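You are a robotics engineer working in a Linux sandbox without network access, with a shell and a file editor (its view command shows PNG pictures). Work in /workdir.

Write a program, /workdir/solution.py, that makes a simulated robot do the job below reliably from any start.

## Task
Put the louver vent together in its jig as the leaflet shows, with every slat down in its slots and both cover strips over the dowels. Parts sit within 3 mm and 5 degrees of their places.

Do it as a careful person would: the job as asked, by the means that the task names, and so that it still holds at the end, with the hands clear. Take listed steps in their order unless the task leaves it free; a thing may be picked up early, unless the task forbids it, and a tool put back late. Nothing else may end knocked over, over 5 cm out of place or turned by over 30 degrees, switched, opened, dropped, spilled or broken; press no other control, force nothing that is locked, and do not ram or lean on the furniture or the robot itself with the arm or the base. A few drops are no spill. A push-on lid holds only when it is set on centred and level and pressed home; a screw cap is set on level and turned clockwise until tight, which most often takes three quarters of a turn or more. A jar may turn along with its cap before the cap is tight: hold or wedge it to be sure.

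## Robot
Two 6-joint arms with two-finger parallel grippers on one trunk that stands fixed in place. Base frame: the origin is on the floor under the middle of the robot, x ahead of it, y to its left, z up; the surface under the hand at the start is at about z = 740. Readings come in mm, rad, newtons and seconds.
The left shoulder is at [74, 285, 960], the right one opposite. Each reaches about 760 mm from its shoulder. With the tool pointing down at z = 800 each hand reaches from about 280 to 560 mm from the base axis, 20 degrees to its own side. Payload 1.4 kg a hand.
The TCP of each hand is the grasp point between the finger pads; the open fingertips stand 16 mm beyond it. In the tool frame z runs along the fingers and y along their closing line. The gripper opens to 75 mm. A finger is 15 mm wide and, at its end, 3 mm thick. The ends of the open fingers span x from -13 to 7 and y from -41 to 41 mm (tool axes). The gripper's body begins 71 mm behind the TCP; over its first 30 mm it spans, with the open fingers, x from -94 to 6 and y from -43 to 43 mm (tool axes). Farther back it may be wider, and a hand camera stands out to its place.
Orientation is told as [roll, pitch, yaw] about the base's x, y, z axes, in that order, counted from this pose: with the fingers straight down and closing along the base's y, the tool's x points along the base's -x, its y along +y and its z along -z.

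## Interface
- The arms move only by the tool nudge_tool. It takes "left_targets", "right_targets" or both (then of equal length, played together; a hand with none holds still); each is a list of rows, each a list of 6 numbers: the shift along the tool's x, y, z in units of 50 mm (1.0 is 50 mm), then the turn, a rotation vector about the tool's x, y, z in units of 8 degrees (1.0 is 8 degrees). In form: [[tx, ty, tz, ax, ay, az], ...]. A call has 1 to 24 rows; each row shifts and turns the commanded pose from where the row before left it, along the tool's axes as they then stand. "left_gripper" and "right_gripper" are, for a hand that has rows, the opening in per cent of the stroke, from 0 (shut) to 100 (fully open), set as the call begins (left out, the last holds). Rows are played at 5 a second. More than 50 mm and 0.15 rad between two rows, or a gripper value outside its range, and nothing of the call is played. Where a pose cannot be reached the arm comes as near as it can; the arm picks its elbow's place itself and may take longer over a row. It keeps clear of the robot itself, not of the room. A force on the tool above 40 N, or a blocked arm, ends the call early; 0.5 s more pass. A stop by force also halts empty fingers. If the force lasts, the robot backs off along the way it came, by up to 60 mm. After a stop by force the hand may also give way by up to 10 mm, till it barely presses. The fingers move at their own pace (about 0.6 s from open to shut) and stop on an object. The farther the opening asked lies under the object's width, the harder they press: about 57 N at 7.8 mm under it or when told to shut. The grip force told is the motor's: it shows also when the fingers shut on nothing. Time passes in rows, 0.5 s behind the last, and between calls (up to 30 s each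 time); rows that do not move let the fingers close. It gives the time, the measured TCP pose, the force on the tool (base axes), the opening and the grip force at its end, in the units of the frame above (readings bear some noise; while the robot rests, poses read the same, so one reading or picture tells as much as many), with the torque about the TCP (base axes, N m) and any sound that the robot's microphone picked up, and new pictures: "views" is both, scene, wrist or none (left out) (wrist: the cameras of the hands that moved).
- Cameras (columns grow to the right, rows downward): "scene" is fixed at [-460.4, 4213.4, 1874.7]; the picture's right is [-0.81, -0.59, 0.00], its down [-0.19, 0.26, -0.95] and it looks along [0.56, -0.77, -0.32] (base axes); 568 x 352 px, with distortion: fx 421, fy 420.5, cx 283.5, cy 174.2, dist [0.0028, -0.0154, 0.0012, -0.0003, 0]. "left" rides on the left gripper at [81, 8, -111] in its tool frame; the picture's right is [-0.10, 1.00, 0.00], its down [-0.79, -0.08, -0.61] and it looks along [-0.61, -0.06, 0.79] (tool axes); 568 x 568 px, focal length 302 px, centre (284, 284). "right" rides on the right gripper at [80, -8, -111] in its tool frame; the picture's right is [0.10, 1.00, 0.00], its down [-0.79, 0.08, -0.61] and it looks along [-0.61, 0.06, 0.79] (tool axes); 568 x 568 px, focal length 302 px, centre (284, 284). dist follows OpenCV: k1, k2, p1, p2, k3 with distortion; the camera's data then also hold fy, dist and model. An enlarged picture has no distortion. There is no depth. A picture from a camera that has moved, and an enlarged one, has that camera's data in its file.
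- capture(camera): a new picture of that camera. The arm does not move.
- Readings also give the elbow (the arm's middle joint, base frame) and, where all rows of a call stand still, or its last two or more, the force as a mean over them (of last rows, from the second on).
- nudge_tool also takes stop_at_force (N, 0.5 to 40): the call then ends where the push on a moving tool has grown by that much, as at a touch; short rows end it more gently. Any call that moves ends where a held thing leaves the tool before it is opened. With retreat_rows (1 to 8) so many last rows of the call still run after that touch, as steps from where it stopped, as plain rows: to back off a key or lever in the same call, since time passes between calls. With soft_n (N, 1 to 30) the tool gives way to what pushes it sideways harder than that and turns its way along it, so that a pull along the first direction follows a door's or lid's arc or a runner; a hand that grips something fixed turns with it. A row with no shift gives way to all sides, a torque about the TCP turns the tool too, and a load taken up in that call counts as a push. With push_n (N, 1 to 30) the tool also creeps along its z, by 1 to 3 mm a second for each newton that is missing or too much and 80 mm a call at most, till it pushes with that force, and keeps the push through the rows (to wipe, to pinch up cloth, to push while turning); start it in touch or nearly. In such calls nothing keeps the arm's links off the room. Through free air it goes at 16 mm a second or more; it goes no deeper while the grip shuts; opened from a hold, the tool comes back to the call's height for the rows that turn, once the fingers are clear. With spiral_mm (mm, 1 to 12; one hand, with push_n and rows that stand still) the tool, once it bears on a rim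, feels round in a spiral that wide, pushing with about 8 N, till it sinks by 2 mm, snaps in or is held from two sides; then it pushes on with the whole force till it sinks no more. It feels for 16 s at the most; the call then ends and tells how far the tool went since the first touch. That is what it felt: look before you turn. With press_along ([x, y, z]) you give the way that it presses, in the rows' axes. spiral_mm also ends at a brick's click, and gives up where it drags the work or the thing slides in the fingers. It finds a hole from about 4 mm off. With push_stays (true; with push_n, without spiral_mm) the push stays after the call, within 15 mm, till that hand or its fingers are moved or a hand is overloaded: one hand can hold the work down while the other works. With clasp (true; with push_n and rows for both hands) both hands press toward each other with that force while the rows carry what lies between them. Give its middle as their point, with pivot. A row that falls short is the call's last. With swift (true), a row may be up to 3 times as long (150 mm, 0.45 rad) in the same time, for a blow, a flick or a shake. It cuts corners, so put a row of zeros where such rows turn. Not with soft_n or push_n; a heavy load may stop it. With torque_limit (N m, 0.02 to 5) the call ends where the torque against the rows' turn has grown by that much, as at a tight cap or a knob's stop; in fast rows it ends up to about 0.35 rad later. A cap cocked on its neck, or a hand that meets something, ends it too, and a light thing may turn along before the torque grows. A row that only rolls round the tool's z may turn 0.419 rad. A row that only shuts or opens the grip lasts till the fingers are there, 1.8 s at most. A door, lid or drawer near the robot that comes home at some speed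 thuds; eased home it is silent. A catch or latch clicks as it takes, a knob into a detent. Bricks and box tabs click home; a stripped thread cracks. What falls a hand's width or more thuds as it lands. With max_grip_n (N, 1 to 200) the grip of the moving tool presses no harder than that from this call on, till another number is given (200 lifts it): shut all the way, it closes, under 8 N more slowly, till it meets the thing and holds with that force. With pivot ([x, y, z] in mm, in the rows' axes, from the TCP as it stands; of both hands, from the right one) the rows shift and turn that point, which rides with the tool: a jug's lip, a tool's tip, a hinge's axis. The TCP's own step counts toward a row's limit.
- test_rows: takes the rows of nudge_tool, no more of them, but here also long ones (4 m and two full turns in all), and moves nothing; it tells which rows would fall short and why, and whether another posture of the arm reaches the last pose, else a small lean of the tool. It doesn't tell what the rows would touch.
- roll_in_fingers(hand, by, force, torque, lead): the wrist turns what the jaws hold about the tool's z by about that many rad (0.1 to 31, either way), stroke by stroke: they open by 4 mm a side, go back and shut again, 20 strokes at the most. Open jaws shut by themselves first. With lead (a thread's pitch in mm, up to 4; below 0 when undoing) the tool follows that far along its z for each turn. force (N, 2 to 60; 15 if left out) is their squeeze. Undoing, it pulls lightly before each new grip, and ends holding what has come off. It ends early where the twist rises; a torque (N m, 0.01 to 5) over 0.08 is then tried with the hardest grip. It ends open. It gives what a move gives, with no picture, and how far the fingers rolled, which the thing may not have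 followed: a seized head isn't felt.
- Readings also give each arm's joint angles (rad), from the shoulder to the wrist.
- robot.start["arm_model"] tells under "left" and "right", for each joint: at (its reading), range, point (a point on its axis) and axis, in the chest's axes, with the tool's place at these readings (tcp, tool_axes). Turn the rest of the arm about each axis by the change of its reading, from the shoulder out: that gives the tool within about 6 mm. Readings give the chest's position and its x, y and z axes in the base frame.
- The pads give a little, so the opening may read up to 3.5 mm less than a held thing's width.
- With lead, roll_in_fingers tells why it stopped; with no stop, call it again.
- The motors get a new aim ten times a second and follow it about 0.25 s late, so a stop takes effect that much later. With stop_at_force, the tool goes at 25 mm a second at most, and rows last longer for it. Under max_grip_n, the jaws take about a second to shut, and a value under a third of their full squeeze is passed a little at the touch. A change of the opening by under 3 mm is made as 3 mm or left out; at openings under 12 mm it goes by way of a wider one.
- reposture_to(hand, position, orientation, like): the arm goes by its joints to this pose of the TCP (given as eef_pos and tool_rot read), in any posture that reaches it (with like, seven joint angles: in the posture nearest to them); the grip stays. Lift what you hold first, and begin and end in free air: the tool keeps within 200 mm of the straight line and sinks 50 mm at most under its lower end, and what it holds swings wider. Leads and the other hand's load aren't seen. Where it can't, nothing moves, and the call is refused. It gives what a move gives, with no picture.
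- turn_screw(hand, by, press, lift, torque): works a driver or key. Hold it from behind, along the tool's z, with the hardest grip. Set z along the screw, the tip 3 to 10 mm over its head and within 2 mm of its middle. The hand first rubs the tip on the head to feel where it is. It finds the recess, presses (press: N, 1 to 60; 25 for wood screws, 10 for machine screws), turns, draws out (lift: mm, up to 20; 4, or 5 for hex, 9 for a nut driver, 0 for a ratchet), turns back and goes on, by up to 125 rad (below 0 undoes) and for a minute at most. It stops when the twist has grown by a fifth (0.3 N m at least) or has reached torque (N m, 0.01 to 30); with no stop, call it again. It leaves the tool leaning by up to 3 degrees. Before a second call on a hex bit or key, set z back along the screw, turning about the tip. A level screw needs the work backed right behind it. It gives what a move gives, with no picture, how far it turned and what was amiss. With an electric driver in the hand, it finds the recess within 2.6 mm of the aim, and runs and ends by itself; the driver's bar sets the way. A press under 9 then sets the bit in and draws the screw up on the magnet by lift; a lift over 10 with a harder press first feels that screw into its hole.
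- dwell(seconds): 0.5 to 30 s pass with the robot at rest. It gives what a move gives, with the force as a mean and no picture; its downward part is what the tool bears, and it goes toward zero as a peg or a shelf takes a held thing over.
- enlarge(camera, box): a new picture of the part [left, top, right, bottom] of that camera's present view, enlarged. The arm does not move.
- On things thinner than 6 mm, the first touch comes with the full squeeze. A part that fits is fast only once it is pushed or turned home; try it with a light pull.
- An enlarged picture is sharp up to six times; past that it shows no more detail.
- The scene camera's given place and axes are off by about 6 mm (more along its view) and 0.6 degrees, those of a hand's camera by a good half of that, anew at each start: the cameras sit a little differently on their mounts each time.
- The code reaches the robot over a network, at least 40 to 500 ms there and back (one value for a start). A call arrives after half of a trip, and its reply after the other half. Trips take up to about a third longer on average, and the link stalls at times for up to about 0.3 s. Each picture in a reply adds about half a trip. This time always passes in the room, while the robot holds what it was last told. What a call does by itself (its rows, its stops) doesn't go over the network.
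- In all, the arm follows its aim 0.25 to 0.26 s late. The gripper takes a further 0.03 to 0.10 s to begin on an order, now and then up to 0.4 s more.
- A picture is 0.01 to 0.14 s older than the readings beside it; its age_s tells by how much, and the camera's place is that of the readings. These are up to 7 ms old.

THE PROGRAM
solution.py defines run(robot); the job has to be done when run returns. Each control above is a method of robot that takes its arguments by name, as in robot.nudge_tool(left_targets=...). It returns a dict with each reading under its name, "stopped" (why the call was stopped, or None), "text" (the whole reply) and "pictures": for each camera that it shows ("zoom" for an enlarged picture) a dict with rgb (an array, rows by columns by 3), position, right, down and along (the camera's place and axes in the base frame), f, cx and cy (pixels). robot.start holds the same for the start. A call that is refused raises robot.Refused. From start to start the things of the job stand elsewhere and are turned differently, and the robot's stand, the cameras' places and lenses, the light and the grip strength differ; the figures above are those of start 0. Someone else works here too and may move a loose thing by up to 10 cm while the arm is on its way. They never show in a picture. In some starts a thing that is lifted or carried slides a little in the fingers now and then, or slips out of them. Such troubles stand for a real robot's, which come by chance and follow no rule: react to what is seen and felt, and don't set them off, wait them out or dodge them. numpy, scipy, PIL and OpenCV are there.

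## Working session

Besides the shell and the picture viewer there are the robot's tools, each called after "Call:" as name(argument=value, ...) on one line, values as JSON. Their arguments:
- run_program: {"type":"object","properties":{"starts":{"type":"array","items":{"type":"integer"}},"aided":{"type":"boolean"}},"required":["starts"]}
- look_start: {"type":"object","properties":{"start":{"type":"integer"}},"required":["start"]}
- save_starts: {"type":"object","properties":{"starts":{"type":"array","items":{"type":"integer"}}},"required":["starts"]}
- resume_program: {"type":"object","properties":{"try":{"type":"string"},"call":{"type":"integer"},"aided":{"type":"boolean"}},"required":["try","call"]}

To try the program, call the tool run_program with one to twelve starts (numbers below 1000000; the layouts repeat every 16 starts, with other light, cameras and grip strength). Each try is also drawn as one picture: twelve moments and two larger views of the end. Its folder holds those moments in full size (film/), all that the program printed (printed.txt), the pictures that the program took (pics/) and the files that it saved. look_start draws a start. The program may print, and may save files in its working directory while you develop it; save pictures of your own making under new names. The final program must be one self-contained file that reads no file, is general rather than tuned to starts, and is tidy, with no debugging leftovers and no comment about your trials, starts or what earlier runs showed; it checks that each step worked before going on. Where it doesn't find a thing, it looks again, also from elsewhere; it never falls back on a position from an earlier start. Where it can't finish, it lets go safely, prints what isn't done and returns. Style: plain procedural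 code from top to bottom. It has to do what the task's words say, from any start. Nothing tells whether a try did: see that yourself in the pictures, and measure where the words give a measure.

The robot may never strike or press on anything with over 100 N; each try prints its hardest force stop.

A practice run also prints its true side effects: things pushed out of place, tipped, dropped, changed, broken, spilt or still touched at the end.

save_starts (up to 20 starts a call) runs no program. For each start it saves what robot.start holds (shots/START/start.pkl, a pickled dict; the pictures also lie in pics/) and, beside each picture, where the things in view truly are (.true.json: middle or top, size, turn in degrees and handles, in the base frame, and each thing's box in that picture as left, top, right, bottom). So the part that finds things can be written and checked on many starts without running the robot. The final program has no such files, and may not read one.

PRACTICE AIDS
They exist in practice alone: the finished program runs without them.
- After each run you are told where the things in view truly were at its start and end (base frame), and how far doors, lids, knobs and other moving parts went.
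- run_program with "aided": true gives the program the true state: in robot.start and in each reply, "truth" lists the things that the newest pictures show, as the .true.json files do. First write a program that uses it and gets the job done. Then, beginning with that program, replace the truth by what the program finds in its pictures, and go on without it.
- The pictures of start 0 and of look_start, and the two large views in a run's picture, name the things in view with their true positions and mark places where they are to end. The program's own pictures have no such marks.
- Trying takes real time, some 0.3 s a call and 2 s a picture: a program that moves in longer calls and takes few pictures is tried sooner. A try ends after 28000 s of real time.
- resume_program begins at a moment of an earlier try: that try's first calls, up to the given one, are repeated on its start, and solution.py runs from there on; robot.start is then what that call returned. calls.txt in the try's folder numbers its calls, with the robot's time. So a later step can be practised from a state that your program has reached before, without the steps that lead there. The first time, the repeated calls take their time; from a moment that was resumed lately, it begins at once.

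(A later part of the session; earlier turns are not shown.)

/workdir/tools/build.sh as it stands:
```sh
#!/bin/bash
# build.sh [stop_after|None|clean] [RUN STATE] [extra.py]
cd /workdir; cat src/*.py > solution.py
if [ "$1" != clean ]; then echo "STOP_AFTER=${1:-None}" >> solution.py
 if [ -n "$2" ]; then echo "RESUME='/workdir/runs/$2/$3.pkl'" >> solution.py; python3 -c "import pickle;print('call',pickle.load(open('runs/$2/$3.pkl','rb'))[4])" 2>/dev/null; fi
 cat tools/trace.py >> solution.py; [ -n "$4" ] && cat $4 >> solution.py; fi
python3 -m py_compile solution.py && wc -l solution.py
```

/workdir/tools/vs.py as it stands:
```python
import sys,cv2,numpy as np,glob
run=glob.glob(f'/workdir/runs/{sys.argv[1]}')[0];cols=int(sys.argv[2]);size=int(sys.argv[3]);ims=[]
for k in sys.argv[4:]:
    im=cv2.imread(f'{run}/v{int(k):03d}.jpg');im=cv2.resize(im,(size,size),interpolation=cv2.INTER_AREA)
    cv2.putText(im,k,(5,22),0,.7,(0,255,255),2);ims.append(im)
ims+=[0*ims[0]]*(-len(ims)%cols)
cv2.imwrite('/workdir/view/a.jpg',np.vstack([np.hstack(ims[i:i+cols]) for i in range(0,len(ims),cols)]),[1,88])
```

Call:
run_program(starts=[1100,1101,1102,1103,1104,1105,1106,1107,1108,1109,1110,1111])

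```text
start 1100: the program ran to its end; ended at 1994 s after 884 calls; force stops 0; side effects: none; picture: runs/032_start1100/film.png
truly, at the start (base frame, mm): slotted stile middle [387.0, 343.0, 759.0], turned -3.0 degrees; short rail middle [355.0, -423.0, 759.0], turned 176.0 degrees; cover strip middle [356.0, 502.0, 746.0], turned 1.0 degrees; slotted stile middle [399.0, 425.0, 759.0], turned 0.0 degrees; short rail middle [523.0, -299.0, 759.0], turned -95.0 degrees; cover strip middle [423.0, 619.0, 746.0], turned -172.0 degrees; louver slat middle [227.0, -202.0, 766.0], turned 178.0 degrees; louver slat middle [255.0, -199.0, 766.0], turned 178.0 degrees; louver slat middle [283.0, -196.0, 766.0], turned 178.0 degrees; louver slat middle [311.0, -193.0, 766.0], turned 178.0 degrees; louver slat middle [339.0, -190.0, 766.0], turned 178.0 degrees; louver slat middle [367.0, -187.0, 766.0], turned 178.0 degrees; louver slat middle [394.0, -184.0, 766.0], turned 178.0 degrees; louver slat middle [422.0, -181.0, 766.0], turned 178.0 degrees; dowel middle [265.0, -360.0, 774.0], turned -85.0 degrees; dowel middle [310.0, -356.0, 774.0], turned -85.0 degrees
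truly, at the end (base frame, mm): slotted stile middle [258.0, 120.0, 771.0], turned -90.0 degrees; short rail middle [360.0, -29.0, 771.0], turned -180.0 degrees; cover strip middle [460.0, 120.0, 796.0], turned -90.0 degrees; slotted stile middle [461.0, 120.0, 771.0], turned -90.0 degrees; short rail middle [359.0, 269.0, 771.0], turned -180.0 degrees; cover strip middle [258.0, 120.0, 796.0], turned 90.0 degrees; louver slat middle [360.0, 14.0, 772.0], turned -90.0 degrees; louver slat middle [359.0, 45.0, 772.0], turned -90.0 degrees; louver slat middle [360.0, 75.0, 772.0], turned -90.0 degrees; louver slat middle [359.0, 106.0, 772.0], turned -90.0 degrees; louver slat middle [360.0, 136.0, 772.0], turned -90.0 degrees; louver slat middle [360.0, 167.0, 772.0], turned -90.0 degrees; louver slat middle [360.0, 197.0, 772.0], turned -90.0 degrees; louver slat middle [360.0, 228.0, 772.0], turned -90.0 degrees; dowel middle [259.0, -29.0, 781.0], turned 45.0 degrees; dowel middle [461.0, -28.0, 781.0], turned 166.0 degrees
seated 18

start 1101: the program ran to its end; ended at 2199 s after 983 calls; force stops 0; side effects: none; picture: runs/032_start1101/film.png
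truly, at the start (base frame, mm): slotted stile middle [546.0, 346.0, 759.0], turned -3.0 degrees; short rail middle [606.0, -193.0, 759.0], turned -92.0 degrees; cover strip middle [569.0, 505.0, 746.0], turned 4.0 degrees; slotted stile middle [533.0, 430.0, 759.0], turned -4.0 degrees; short rail middle [687.0, -204.0, 759.0], turned 97.0 degrees; cover strip middle [570.0, 579.0, 746.0], turned 4.0 degrees; louver slat middle [349.0, -180.0, 766.0], turned 178.0 degrees; louver slat middle [377.0, -181.0, 766.0], turned 178.0 degrees; louver slat middle [405.0, -181.0, 766.0], turned 176.0 degrees; louver slat middle [433.0, -182.0, 766.0], turned 178.0 degrees; louver slat middle [461.0, -183.0, 766.0], turned 178.0 degrees; louver slat middle [488.0, -184.0, 766.0], turned 176.0 degrees; louver slat middle [516.0, -185.0, 766.0], turned 178.0 degrees; louver slat middle [544.0, -186.0, 766.0], turned 178.0 degrees; dowel middle [425.0, -411.0, 774.0], turned -72.0 degrees; dowel middle [468.0, -396.0, 774.0], turned -72.0 degrees
truly, at the end (base frame, mm): slotted stile middle [409.0, 120.0, 771.0], turned -90.0 degrees; short rail middle [509.0, 270.0, 771.0], turned 0.0 degrees; cover strip middle [611.0, 120.0, 796.0], turned -90.0 degrees; slotted stile middle [611.0, 121.0, 771.0], turned -90.0 degrees; short rail middle [510.0, -29.0, 771.0], turned 0.0 degrees; cover strip middle [409.0, 120.0, 796.0], turned -90.0 degrees; louver slat middle [510.0, 228.0, 772.0], turned -90.0 degrees; louver slat middle [509.0, 197.0, 772.0], turned -90.0 degrees; louver slat middle [509.0, 167.0, 772.0], turned -90.0 degrees; louver slat middle [509.0, 136.0, 772.0], turned -90.0 degrees; louver slat middle [509.0, 106.0, 772.0], turned -90.0 degrees; louver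 slat middle [509.0, 75.0, 772.0], turned -90.0 degrees; louver slat middle [510.0, 45.0, 772.0], turned -90.0 degrees; louver slat middle [510.0, 14.0, 772.0], turned -90.0 degrees; dowel middle [409.0, -28.0, 781.0], turned 15.0 degrees; dowel middle [611.0, -29.0, 781.0], turned -30.0 degrees
seated 18

start 1102: the program ran to its end; ended at 2100 s after 943 calls; force stops 0; side effects: none; picture: runs/032_start1102/film.png
truly, at the start (base frame, mm): slotted stile middle [361.0, 310.0, 759.0], turned -4.0 degrees; short rail middle [458.0, -300.0, 759.0], turned -91.0 degrees; cover strip middle [377.0, 443.0, 746.0], turned -1.0 degrees; slotted stile middle [390.0, 379.0, 759.0], turned -1.0 degrees; short rail middle [635.0, -261.0, 759.0], turned -118.0 degrees; cover strip middle [421.0, 541.0, 746.0], turned -167.0 degrees; louver slat middle [200.0, -233.0, 766.0], turned 178.0 degrees; louver slat middle [228.0, -235.0, 766.0], turned 176.0 degrees; louver slat middle [256.0, -237.0, 766.0], turned 176.0 degrees; louver slat middle [284.0, -239.0, 766.0], turned 178.0 degrees; louver slat middle [312.0, -241.0, 766.0], turned 178.0 degrees; louver slat middle [340.0, -243.0, 766.0], turned 176.0 degrees; louver slat middle [368.0, -245.0, 766.0], turned 178.0 degrees; louver slat middle [396.0, -247.0, 766.0], turned 178.0 degrees; dowel middle [235.0, -383.0, 774.0], turned -93.0 degrees; dowel middle [280.0, -385.0, 774.0], turned -93.0 degrees
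truly, at the end (base frame, mm): slotted stile middle [258.0, 71.0, 771.0], turned -90.0 degrees; short rail middle [360.0, 220.0, 771.0], turned 0.0 degrees; cover strip middle [460.0, 70.0, 796.0], turned -90.0 degrees; slotted stile middle [461.0, 71.0, 771.0], turned -90.0 degrees; short rail middle [359.0, -79.0, 771.0], turned 180.0 degrees; cover strip middle [259.0, 71.0, 796.0], turned 90.0 degrees; louver slat middle [360.0, -36.0, 772.0], turned -90.0 degrees; louver slat middle [359.0, -5.0, 772.0], turned -90.0 degrees; louver slat middle [359.0, 25.0, 772.0], turned -90.0 degrees; louver slat middle [360.0, 56.0, 772.0], turned -90.0 degrees; louver slat middle [359.0, 86.0, 772.0], turned -90.0 degrees; louver slat middle [359.0, 117.0, 772.0], turned -90.0 degrees; louver slat middle [359.0, 147.0, 772.0], turned -90.0 degrees; louver slat middle [359.0, 178.0, 772.0], turned -90.0 degrees; dowel middle [259.0, -78.0, 781.0], turned 65.0 degrees; dowel middle [461.0, -79.0, 781.0], turned -60.0 degrees
seated 18

start 1103: the program ran to its end; ended at 1973 s after 888 calls; force stops 0; side effects: none; picture: runs/032_start1103/film.png
truly, at the start (base frame, mm): slotted stile middle [366.0, 361.0, 759.0], turned 1.0 degrees; short rail middle [497.0, -257.0, 759.0], turned -77.0 degrees; cover strip middle [367.0, 510.0, 746.0], turned -178.0 degrees; slotted stile middle [368.0, 432.0, 759.0], turned -1.0 degrees; short rail middle [683.0, -227.0, 759.0], turned -100.0 degrees; cover strip middle [359.0, 579.0, 746.0], turned -3.0 degrees; louver slat middle [203.0, -201.0, 766.0], turned -48.0 degrees; louver slat middle [231.0, -198.0, 766.0], turned -14.0 degrees; louver slat middle [259.0, -196.0, 766.0], turned -14.0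 degrees; louver slat middle [286.0, -194.0, 766.0], turned -48.0 degrees; louver slat middle [314.0, -192.0, 766.0], turned -48.0 degrees; louver slat middle [342.0, -190.0, 766.0], turned -14.0 degrees; louver slat middle [370.0, -188.0, 766.0], turned -48.0 degrees; louver slat middle [398.0, -186.0, 766.0], turned -48.0 degrees; dowel middle [264.0, -372.0, 774.0], turned -103.0 degrees; dowel middle [308.0, -382.0, 774.0], turned -103.0 degrees
truly, at the end (base frame, mm): slotted stile middle [258.0, 121.0, 771.0], turned -90.0 degrees; short rail middle [359.0, 270.0, 771.0], turned 180.0 degrees; cover strip middle [460.0, 120.0, 796.0], turned 90.0 degrees; slotted stile middle [461.0, 121.0, 771.0], turned -90.0 degrees; short rail middle [360.0, -29.0, 771.0], turned 0.0 degrees; cover strip middle [258.0, 121.0, 796.0], turned -90.0 degrees; louver slat middle [359.0, 14.0, 772.0], turned -90.0 degrees; louver slat middle [359.0, 45.0, 772.0], turned -90.0 degrees; louver slat middle [359.0, 75.0, 772.0], turned -90.0 degrees; louver slat middle [359.0, 106.0, 772.0], turned -90.0 degrees; louver slat middle [359.0, 136.0, 772.0], turned -90.0 degrees; louver slat middle [359.0, 167.0, 772.0], turned -90.0 degrees; louver slat middle [359.0, 197.0, 772.0], turned -90.0 degrees; louver slat middle [359.0, 228.0, 772.0], turned -90.0 degrees; dowel middle [460.0, 269.0, 781.0], turned 120.0 degrees; dowel middle [258.0, 269.0, 781.0], turned -75.0 degrees
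seated 18

start 1104: the program ran to its end; ended at 2611 s after 1034 calls; force stops 0; side effects: none; picture: runs/032_start1104/film.png
truly, at the start (base frame, mm): slotted stile middle [470.0, 347.0, 759.0], turned 6.0 degrees; short rail middle [579.0, -222.0, 759.0], turned -93.0 degrees; cover strip middle [470.0, 503.0, 746.0], turned 0.0 degrees; slotted stile middle [518.0, 438.0, 759.0], turned -3.0 degrees; short rail middle [713.0, -287.0, 759.0], turned 75.0 degrees; cover strip middle [543.0, 595.0, 746.0], turned -9.0 degrees; louver slat middle [311.0, -199.0, 766.0], turned -179.0 degrees; louver slat middle [339.0, -195.0, 766.0], turned -179.0 degrees; louver slat middle [367.0, -192.0, 766.0], turned -179.0 degrees; louver slat middle [395.0, -189.0, 766.0], turned -179.0 degrees; louver slat middle [423.0, -186.0, 766.0], turned -179.0 degrees; louver slat middle [450.0, -182.0, 766.0], turned -179.0 degrees; louver slat middle [478.0, -179.0, 766.0], turned -179.0 degrees; louver slat middle [506.0, -176.0, 766.0], turned -179.0 degrees; dowel middle [350.0, -348.0, 774.0], turned -123.0 degrees; dowel middle [388.0, -373.0, 774.0], turned -123.0 degrees
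truly, at the end (base frame, mm): slotted stile middle [358.0, 120.0, 771.0], turned -90.0 degrees; short rail middle [460.0, 270.0, 771.0], turned 0.0 degrees; cover strip middle [560.0, 120.0, 796.0], turned -90.0 degrees; slotted stile middle [561.0, 120.0, 771.0], turned -90.0 degrees; short rail middle [460.0, -29.0, 771.0], turned 0.0 degrees; cover strip middle [358.0, 121.0, 796.0], turned -90.0 degrees; louver slat middle [459.0, 228.0, 772.0], turned -90.0 degrees; louver slat middle [460.0, 197.0, 772.0], turned -90.0 degrees; louver slat middle [459.0, 167.0, 772.0], turned -90.0 degrees; louver slat middle [460.0, 136.0, 772.0], turned -90.0 degrees; louver slat middle [460.0, 106.0, 772.0], turned -90.0 degrees; louver slat middle [461.0, 75.0, 772.0], turned -90.0 degrees; louver slat middle [460.0, 45.0, 772.0], turned -90.0 degrees; louver slat middle [460.0, 14.0, 772.0], turned -90.0 degrees; dowel middle [359.0, -29.0, 781.0], turned 77.0 degrees; dowel middle [561.0, -29.0, 781.0], turned -89.0 degrees
seated 18

start 1105: the program ran to its end; ended at 2370 s after 901 calls; force stops 0; side effects: none; picture: runs/032_start1105/film.png
truly, at the start (base frame, mm): slotted stile middle [388.0, 331.0, 759.0], turned 0.0 degrees; short rail middle [480.0, -295.0, 759.0], turned -90.0 degrees; slotted stile middle [395.0, 394.0, 759.0], turned 0.0 degrees; short rail middle [558.0, -304.0, 759.0], turned 94.0 degrees; cover strip middle [498.0, 547.0, 746.0], turned -7.0 degrees; louver slat middle [202.0, -241.0, 766.0], turned 178.0 degrees; louver slat middle [230.0, -239.0, 766.0], turned 177.0 degrees; louver slat middle [258.0, -237.0, 766.0], turned 179.0 degrees; louver slat middle [285.0, -235.0, 766.0], turned 178.0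 degrees; louver slat middle [313.0, -233.0, 766.0], turned 178.0 degrees; louver slat middle [341.0, -231.0, 766.0], turned 176.0 degrees; louver slat middle [369.0, -229.0, 766.0], turned 178.0 degrees; louver slat middle [397.0, -227.0, 766.0], turned 178.0 degrees; dowel middle [218.0, -409.0, 774.0], turned -112.0 degrees; dowel middle [260.0, -426.0, 774.0], turned -112.0 degrees; dowel middle [302.0, -443.0, 774.0], turned -112.0 degrees
truly, at the end (base frame, mm): slotted stile middle [258.0, 71.0, 771.0], turned -90.0 degrees; short rail middle [360.0, 220.0, 771.0], turned -180.0 degrees; cover strip middle [461.0, 70.0, 796.0], turned -90.0 degrees; slotted stile middle [461.0, 71.0, 771.0], turned -90.0 degrees; short rail middle [360.0, -79.0, 771.0], turned 0.0 degrees; cover strip middle [259.0, 71.0, 796.0], turned -90.0 degrees; louver slat middle [359.0, -36.0, 772.0], turned -90.0 degrees; louver slat middle [359.0, -5.0, 772.0], turned -90.0 degrees; louver slat middle [361.0, 25.0, 772.0], turned -90.0 degrees; louver slat middle [360.0, 56.0, 772.0], turned -90.0 degrees; louver slat middle [359.0, 86.0, 772.0], turned -90.0 degrees; louver slat middle [361.0, 117.0, 772.0], turned -90.0 degrees; louver slat middle [359.0, 147.0, 772.0], turned -90.0 degrees; louver slat middle [360.0, 178.0, 772.0], turned -90.0 degrees; dowel middle [259.0, -78.0, 781.0], turned 45.0 degrees; dowel middle [461.0, -78.0, 781.0], turned -30.0 degrees
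seated 18

start 1106: the program ran to its end; ended at 2477 s after 956 calls; force stops 0; side effects: none; picture: runs/032_start1106/film.png
truly, at the start (base frame, mm): slotted stile middle [521.0, 289.0, 759.0], turned 174.0 degrees; short rail middle [554.0, -245.0, 759.0], turned -89.0 degrees; cover strip middle [462.0, 457.0, 746.0], turned 1.0 degrees; slotted stile middle [447.0, 382.0, 759.0], turned 2.0 degrees; short rail middle [630.0, -289.0, 759.0], turned 88.0 degrees; cover strip middle [493.0, 591.0, 746.0], turned -173.0 degrees; louver slat middle [305.0, -216.0, 766.0], turned 90.0 degrees; louver slat middle [333.0, -216.0, 766.0], turned 90.0 degrees; louver slat middle [361.0, -216.0, 766.0], turned 180.0 degrees; louver slat middle [389.0, -217.0, 766.0], turned 90.0 degrees; louver slat middle [417.0, -217.0, 766.0], turned 90.0 degrees; louver slat middle [445.0, -217.0, 766.0], turned 90.0 degrees; louver slat middle [473.0, -217.0, 766.0], turned 90.0 degrees; louver slat middle [501.0, -217.0, 766.0], turned 90.0 degrees; dowel middle [311.0, -413.0, 774.0], turned -91.0 degrees; dowel middle [356.0, -413.0, 774.0], turned -91.0 degrees
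truly, at the end (base frame, mm): slotted stile middle [358.0, 71.0, 771.0], turned -90.0 degrees; short rail middle [459.0, 220.0, 771.0], turned 0.0 degrees; cover strip middle [358.0, 71.0, 796.0], turned -90.0 degrees; slotted stile middle [561.0, 70.0, 771.0], turned -90.0 degrees; short rail middle [459.0, -79.0, 771.0], turned 180.0 degrees; cover strip middle [560.0, 70.0, 796.0], turned 90.0 degrees; louver slat middle [461.0, 178.0, 772.0], turned -90.0 degrees; louver slat middle [459.0, 147.0, 772.0], turned -90.0 degrees; louver slat middle [460.0, 117.0, 772.0], turned -90.0 degrees; louver slat middle [459.0, 86.0, 772.0], turned -90.0 degrees; louver slat middle [459.0, 56.0, 772.0], turned -90.0 degrees; louver slat middle [459.0, 25.0, 772.0], turned -90.0 degrees; louver slat middle [460.0, -5.0, 772.0], turned -90.0 degrees; louver slat middle [459.0, -36.0, 772.0], turned -90.0 degrees; dowel middle [359.0, -78.0, 781.0], turned -30.0 degrees; dowel middle [561.0, -79.0, 781.0], turned -165.0 degrees
seated 18

start 1107: the program ran to its end; ended at 2308 s after 994 calls; force stops 0; side effects: none; picture: runs/032_start1107/film.png
truly, at the start (base frame, mm): slotted stile middle [510.0, 323.0, 759.0], turned 3.0 degrees; short rail middle [469.0, -478.0, 759.0], turned -2.0 degrees; cover strip middle [520.0, 453.0, 746.0], turned 0.0 degrees; slotted stile middle [506.0, 399.0, 759.0], turned -1.0 degrees; short rail middle [730.0, -306.0, 759.0], turned -146.0 degrees; cover strip middle [622.0, 582.0, 746.0], turned -163.0 degrees; louver slat middle [375.0, -218.0, 766.0], turned 90.0 degrees; louver slat middle [403.0, -219.0, 766.0], turned 179.0 degrees; louver slat middle [431.0, -220.0, 766.0], turned 90.0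 degrees; louver slat middle [459.0, -221.0, 766.0], turned 90.0 degrees; louver slat middle [487.0, -221.0, 766.0], turned 90.0 degrees; louver slat middle [515.0, -222.0, 766.0], turned 90.0 degrees; louver slat middle [543.0, -223.0, 766.0], turned 90.0 degrees; louver slat middle [571.0, -224.0, 766.0], turned 90.0 degrees; dowel middle [417.0, -356.0, 774.0], turned -93.0 degrees; dowel middle [462.0, -358.0, 774.0], turned -93.0 degrees
truly, at the end (base frame, mm): slotted stile middle [409.0, 70.0, 771.0], turned -90.0 degrees; short rail middle [509.0, 219.0, 771.0], turned 180.0 degrees; cover strip middle [610.0, 70.0, 796.0], turned -90.0 degrees; slotted stile middle [611.0, 70.0, 771.0], turned -90.0 degrees; short rail middle [510.0, -79.0, 771.0], turned 180.0 degrees; cover strip middle [408.0, 70.0, 796.0], turned 90.0 degrees; louver slat middle [510.0, 177.0, 772.0], turned -90.0 degrees; louver slat middle [510.0, 147.0, 772.0], turned -90.0 degrees; louver slat middle [511.0, 116.0, 772.0], turned -90.0 degrees; louver slat middle [510.0, 86.0, 772.0], turned -90.0 degrees; louver slat middle [510.0, 55.0, 772.0], turned -90.0 degrees; louver slat middle [510.0, 25.0, 772.0], turned -90.0 degrees; louver slat middle [510.0, -6.0, 772.0], turned -90.0 degrees; louver slat middle [509.0, -36.0, 772.0], turned -90.0 degrees; dowel middle [409.0, -79.0, 781.0], turned 90.0 degrees; dowel middle [611.0, -79.0, 781.0], turned -60.0 degrees
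seated 18

start 1108: the program ran to its end; ended at 2170 s after 969 calls; force stops 0; side effects: none; picture: runs/032_start1108/film.png
truly, at the start (base frame, mm): slotted stile middle [526.0, 349.0, 759.0], turned 0.0 degrees; short rail middle [709.0, -89.0, 759.0], turned 93.0 degrees; cover strip middle [635.0, 487.0, 746.0], turned 5.0 degrees; slotted stile middle [555.0, 412.0, 759.0], turned -3.0 degrees; short rail middle [544.0, -415.0, 759.0], turned 176.0 degrees; cover strip middle [501.0, 594.0, 746.0], turned -166.0 degrees; louver slat middle [351.0, -186.0, 766.0], turned 90.0 degrees; louver slat middle [379.0, -189.0, 766.0], turned 90.0 degrees; louver slat middle [407.0, -192.0, 766.0], turned 90.0 degrees; louver slat middle [435.0, -195.0, 766.0], turned 90.0 degrees; louver slat middle [463.0, -198.0, 766.0], turned 90.0 degrees; louver slat middle [491.0, -201.0, 766.0], turned 90.0 degrees; louver slat middle [518.0, -203.0, 766.0], turned 90.0 degrees; louver slat middle [546.0, -206.0, 766.0], turned 90.0 degrees; dowel middle [360.0, -331.0, 774.0], turned -96.0 degrees; dowel middle [449.0, -341.0, 774.0], turned -96.0 degrees
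truly, at the end (base frame, mm): slotted stile middle [408.0, 120.0, 771.0], turned -90.0 degrees; short rail middle [510.0, -29.0, 771.0], turned 0.0 degrees; cover strip middle [409.0, 120.0, 796.0], turned -90.0 degrees; slotted stile middle [611.0, 121.0, 771.0], turned -90.0 degrees; short rail middle [509.0, 269.0, 771.0], turned 0.0 degrees; cover strip middle [610.0, 120.0, 796.0], turned 90.0 degrees; louver slat middle [509.0, 228.0, 772.0], turned -90.0 degrees; louver slat middle [511.0, 197.0, 772.0], turned -90.0 degrees; louver slat middle [510.0, 167.0, 772.0], turned -90.0 degrees; louver slat middle [510.0, 136.0, 772.0], turned -90.0 degrees; louver slat middle [510.0, 106.0, 772.0], turned -90.0 degrees; louver slat middle [511.0, 75.0, 772.0], turned -90.0 degrees; louver slat middle [510.0, 45.0, 772.0], turned -90.0 degrees; louver slat middle [509.0, 14.0, 772.0], turned -90.0 degrees; dowel middle [409.0, -29.0, 781.0], turned -74.0 degrees; dowel middle [611.0, -29.0, 781.0], turned -150.0 degrees
seated 18

start 1109: the program ran to its end; ended at 2067 s after 909 calls; force stops 0; side effects: none; picture: runs/032_start1109/film.png
truly, at the start (base frame, mm): slotted stile middle [487.0, 304.0, 759.0], turned -1.0 degrees; short rail middle [565.0, -267.0, 759.0], turned -89.0 degrees; cover strip middle [621.0, 448.0, 746.0], turned 2.0 degrees; slotted stile middle [455.0, 372.0, 759.0], turned 0.0 degrees; short rail middle [623.0, -70.0, 759.0], turned -90.0 degrees; cover strip middle [556.0, 553.0, 746.0], turned 4.0 degrees; louver slat middle [298.0, -261.0, 766.0], turned -173.0 degrees; louver slat middle [326.0, -258.0, 766.0], turned 179.0 degrees; louver slat middle [354.0, -255.0, 766.0], turned 179.0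 degrees; louver slat middle [382.0, -252.0, 766.0], turned 179.0 degrees; louver slat middle [410.0, -249.0, 766.0], turned 179.0 degrees; louver slat middle [438.0, -246.0, 766.0], turned 179.0 degrees; louver slat middle [465.0, -243.0, 766.0], turned 179.0 degrees; louver slat middle [493.0, -240.0, 766.0], turned 179.0 degrees; dowel middle [362.0, -452.0, 774.0], turned -75.0 degrees; dowel middle [406.0, -440.0, 774.0], turned -75.0 degrees
truly, at the end (base frame, mm): slotted stile middle [358.0, 71.0, 771.0], turned -90.0 degrees; short rail middle [459.0, 220.0, 771.0], turned 0.0 degrees; cover strip middle [358.0, 70.0, 796.0], turned -90.0 degrees; slotted stile middle [561.0, 70.0, 771.0], turned -90.0 degrees; short rail middle [460.0, -79.0, 771.0], turned 180.0 degrees; cover strip middle [561.0, 70.0, 796.0], turned -90.0 degrees; louver slat middle [461.0, 178.0, 772.0], turned -90.0 degrees; louver slat middle [460.0, 147.0, 772.0], turned -90.0 degrees; louver slat middle [459.0, 117.0, 772.0], turned -90.0 degrees; louver slat middle [460.0, 86.0, 772.0], turned -90.0 degrees; louver slat middle [460.0, 56.0, 772.0], turned -90.0 degrees; louver slat middle [459.0, 25.0, 772.0], turned -90.0 degrees; louver slat middle [460.0, -5.0, 772.0], turned -90.0 degrees; louver slat middle [460.0, -36.0, 772.0], turned -90.0 degrees; dowel middle [359.0, -79.0, 781.0], turned 180.0 degrees; dowel middle [561.0, -79.0, 781.0], turned -31.0 degrees
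seated 18

start 1110: the program ran to its end; ended at 2081 s after 945 calls; force stops 0; side effects: none; picture: runs/032_start1110/film.png
truly, at the start (base frame, mm): slotted stile middle [520.0, 331.0, 759.0], turned 1.0 degrees; short rail middle [562.0, -225.0, 759.0], turned -90.0 degrees; cover strip middle [470.0, 494.0, 746.0], turned 1.0 degrees; slotted stile middle [530.0, 394.0, 759.0], turned -2.0 degrees; short rail middle [699.0, -230.0, 759.0], turned -121.0 degrees; cover strip middle [488.0, 583.0, 746.0], turned -11.0 degrees; louver slat middle [305.0, -203.0, 766.0], turned 0.0 degrees; louver slat middle [333.0, -201.0, 766.0], turned 90.0 degrees; louver slat middle [361.0, -199.0, 766.0], turned 90.0 degrees; louver slat middle [388.0, -197.0, 766.0], turned 0.0 degrees; louver slat middle [416.0, -195.0, 766.0], turned 0.0 degrees; louver slat middle [444.0, -193.0, 766.0], turned 90.0 degrees; louver slat middle [472.0, -192.0, 766.0], turned 0.0 degrees; louver slat middle [500.0, -190.0, 766.0], turned 0.0 degrees; dowel middle [310.0, -389.0, 774.0], turned -78.0 degrees; dowel middle [354.0, -380.0, 774.0], turned -78.0 degrees
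truly, at the end (base frame, mm): slotted stile middle [359.0, 120.0, 771.0], turned -90.0 degrees; short rail middle [460.0, 270.0, 771.0], turned 0.0 degrees; cover strip middle [561.0, 119.0, 796.0], turned -90.0 degrees; slotted stile middle [561.0, 120.0, 771.0], turned -90.0 degrees; short rail middle [460.0, -29.0, 771.0], turned 180.0 degrees; cover strip middle [358.0, 120.0, 796.0], turned -90.0 degrees; louver slat middle [460.0, 197.0, 772.0], turned -90.0 degrees; louver slat middle [461.0, 167.0, 772.0], turned -90.0 degrees; louver slat middle [459.0, 136.0, 772.0], turned -90.0 degrees; louver slat middle [459.0, 106.0, 772.0], turned -90.0 degrees; louver slat middle [459.0, 75.0, 772.0], turned -90.0 degrees; louver slat middle [459.0, 45.0, 772.0], turned -90.0 degrees; louver slat middle [461.0, 14.0, 772.0], turned -90.0 degrees; dowel middle [359.0, -28.0, 781.0], turned -180.0 degrees; dowel middle [561.0, -29.0, 781.0], turned -60.0 degrees; dowel block middle [374.0, -375.0, 751.0], turned -78.0 degrees
seated 18

start 1111: the program ran to its end; ended at 2075 s after 893 calls; force stops 0; side effects: none; picture: runs/032_start1111/film.png
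truly, at the start (base frame, mm): slotted stile middle [402.0, 338.0, 759.0], turned 1.0 degrees; short rail middle [511.0, -151.0, 759.0], turned -99.0 degrees; cover strip middle [463.0, 649.0, 746.0], turned -174.0 degrees; slotted stile middle [394.0, 457.0, 759.0], turned 1.0 degrees; short rail middle [639.0, -154.0, 759.0], turned 77.0 degrees; cover strip middle [409.0, 551.0, 746.0], turned -174.0 degrees; louver slat middle [212.0, -199.0, 766.0], turned 179.0 degrees; louver slat middle [240.0, -201.0, 766.0], turned 178.0 degrees; louver slat middle [268.0, -202.0, 766.0], turned 176.0 degrees; louver slat middle [296.0, -204.0, 766.0], turned 179.0 degrees; louver slat middle [324.0, -206.0, 766.0], turned 179.0 degrees; louver slat middle [352.0, -207.0, 766.0], turned 176.0 degrees; louver slat middle [380.0, -209.0, 766.0], turned 179.0 degrees; louver slat middle [408.0, -211.0, 766.0], turned 179.0 degrees; dowel middle [369.0, -403.0, 774.0], turned -64.0 degrees; dowel middle [409.0, -383.0, 774.0], turned -64.0 degrees
truly, at the end (base frame, mm): slotted stile middle [259.0, 121.0, 771.0], turned -90.0 degrees; short rail middle [360.0, 270.0, 771.0], turned 0.0 degrees; cover strip middle [258.0, 121.0, 796.0], turned 90.0 degrees; slotted stile middle [461.0, 121.0, 771.0], turned -90.0 degrees; short rail middle [360.0, -29.0, 771.0], turned 180.0 degrees; cover strip middle [461.0, 120.0, 796.0], turned 90.0 degrees; louver slat middle [360.0, 14.0, 772.0], turned -90.0 degrees; louver slat middle [360.0, 45.0, 772.0], turned -90.0 degrees; louver slat middle [359.0, 75.0, 772.0], turned -90.0 degrees; louver slat middle [360.0, 106.0, 772.0], turned -90.0 degrees; louver slat middle [359.0, 136.0, 772.0], turned -90.0 degrees; louver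 slat middle [359.0, 167.0, 772.0], turned -90.0 degrees; louver slat middle [361.0, 197.0, 772.0], turned -90.0 degrees; louver slat middle [359.0, 228.0, 772.0], turned -90.0 degrees; dowel middle [461.0, -28.0, 781.0], turned -165.0 degrees; dowel middle [259.0, -28.0, 781.0], turned -29.0 degrees
seated 18
```

```bash
cd /workdir; for r in runs/032_*; do echo "== $r $(grep -c SETBACK $r/trace.txt)"; grep -h "SETBACK\|left the tool\|DRAG\|path .* False\|RESEAT" $r/trace.txt | cut -c1-110; done; ls runs/032_start1110/v*.jpg | tail -4; python3 tools/vs.py 032_start1110 2 700 $(ls runs/032_start1110/v*.jpg | tail -4 | sed 's/.*v\([0-9]*\).jpg/\1/')
```

```text
== runs/032_start1100 0
== runs/032_start1101 2
[57]   STOPPED stopped in row 6 (left hand): the held thing left the tool; the commanded pose is now the measu
[57] SETBACK in glide : the arm was stopped
[924]   STOPPED stopped in row 9 (left hand): the held thing left the tool; the commanded pose is now the meas
[924] SETBACK in glide : the arm was stopped
== runs/032_start1102 1
[422] SETBACK in take : the dowel 4 was not where it had been
== runs/032_start1103 0
== runs/032_start1104 2
[234] SETBACK in put_in : the rail 1 was not seen in the hand
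[271] RESEAT 3 left rail t=641 cpu=47
[278] RESEAT 3 right rail t=647 cpu=47
[576]   path right 26 False 4.4
[594] SETBACK in put_in : the slat 8 did not go in
== runs/032_start1105 2
[49] SETBACK in take : the far stile was not where it had been
[720] SETBACK in glide : the arm was stopped
== runs/032_start1106 1
[103]   STOPPED stopped in row 10 (left hand): the held thing left the tool; the commanded pose is now the mea
[103] SETBACK in glide : the arm was stopped
[116] RESEAT 0 far stile t=258 cpu=22
== runs/032_start1107 1
[151]   STOPPED stopped in row 7 (right hand): the held thing left the tool; the commanded pose is now the mea
[151] SETBACK in glide : the arm was stopped
[162] RESEAT 1 far stile t=358 cpu=27
[169] RESEAT 1 near stile t=362 cpu=27
== runs/032_start1108 1
[232] SETBACK in put_in : the rail 2 had slid in the fingers
[262] RESEAT 3 left rail t=557 cpu=43
[274] RESEAT 3 right rail t=567 cpu=44
== runs/032_start1109 0
== runs/032_start1110 1
[505] SETBACK in put_in : the slat 8 did not go in
== runs/032_start1111 1
[49] SETBACK in take : the far stile was not where it had been
runs/032_start1110/v220.jpg
runs/032_start1110/v221.jpg
runs/032_start1110/v222.jpg
runs/032_start1110/v224.jpg
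```

View /workdir/view/a.jpg

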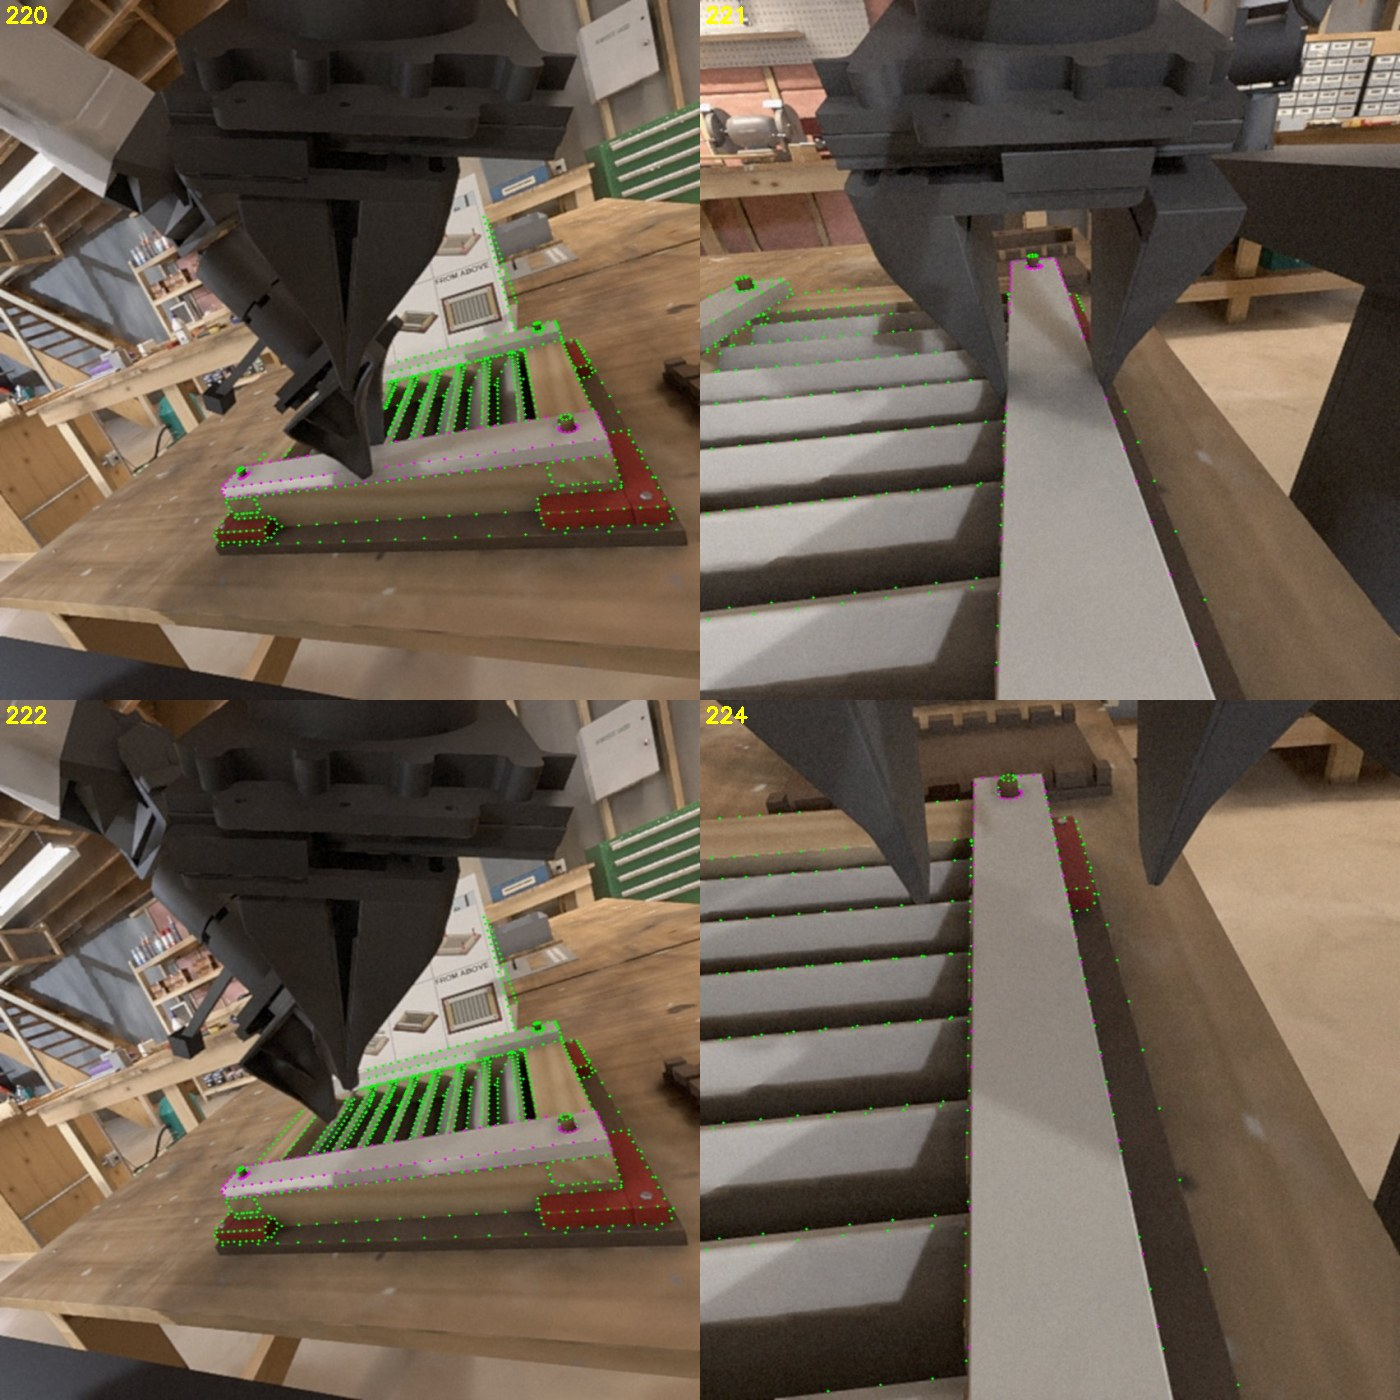

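```bash
cd /workdir && python3 - <<'E'
import glob,cv2
f=sorted(glob.glob('runs/032_start1110/pics/*right.png'))[-1];print(f)
im=cv2.imread(f)[::-1,::-1];cv2.imwrite('view/a.jpg',cv2.resize(im[230:460,160:560],None,fx=3,fy=3,interpolation=cv2.INTER_CUBIC))
E
tools/build.sh clean && cp solution.py clean_033.py && rm -rf src_033 && cp -r src src_033; awk 'length>120' solution.py; grep -n "open(\|pickle\|truth\|print(" solution.py; python3 -m pyflakes solution.py 2>&1 | head; grep -n -i "#.*\b\(trial\|start [0-9]\|run [0-9]\|debug\|todo\)" solution.py
```

```text
runs/032_start1110/pics/997_right.png
2455 solution.py
2439:    print(f'The {hand} hand could not be drawn back.')
2453:        print(f'Stopped: {why}. Not done:', ', '.join(seat['title'] for seat in JOB['seats'] if not seat['name']) + '.')
python3.13: No module named pyflakes
```

View /workdir/view/a.jpg

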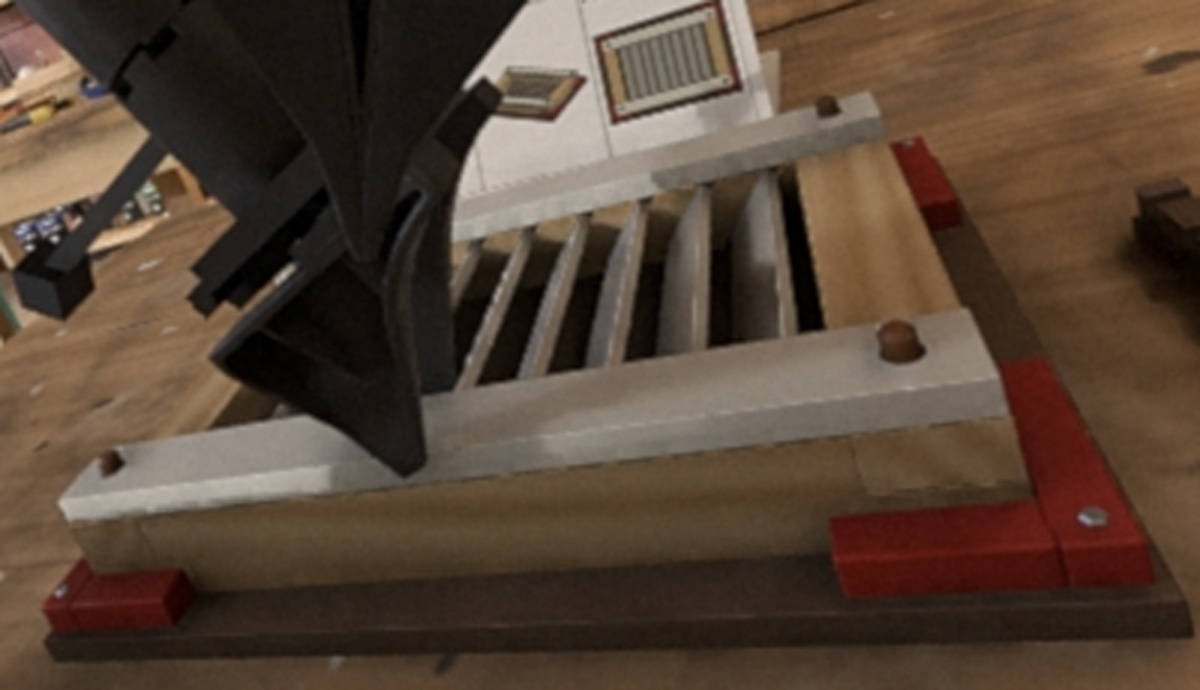

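```bash
cd /workdir; ls; cmp solution.py clean_033.py && echo same; wc -l solution.py; grep -n "print(" solution.py; grep -n "open(\|pickle\|truth" solution.py | head
```

```text
__pycache__
cases
clean_029.py
clean_033.py
pics
runs
shots
solution.py
src
src_020
src_021
src_022
src_023
src_023a
src_024
src_026
src_029
src_033
start0
tools
view
same
2455 solution.py
2439:    print(f'The {hand} hand could not be drawn back.')
2453:        print(f'Stopped: {why}. Not done:', ', '.join(seat['title'] for seat in JOB['seats'] if not seat['name']) + '.')
```

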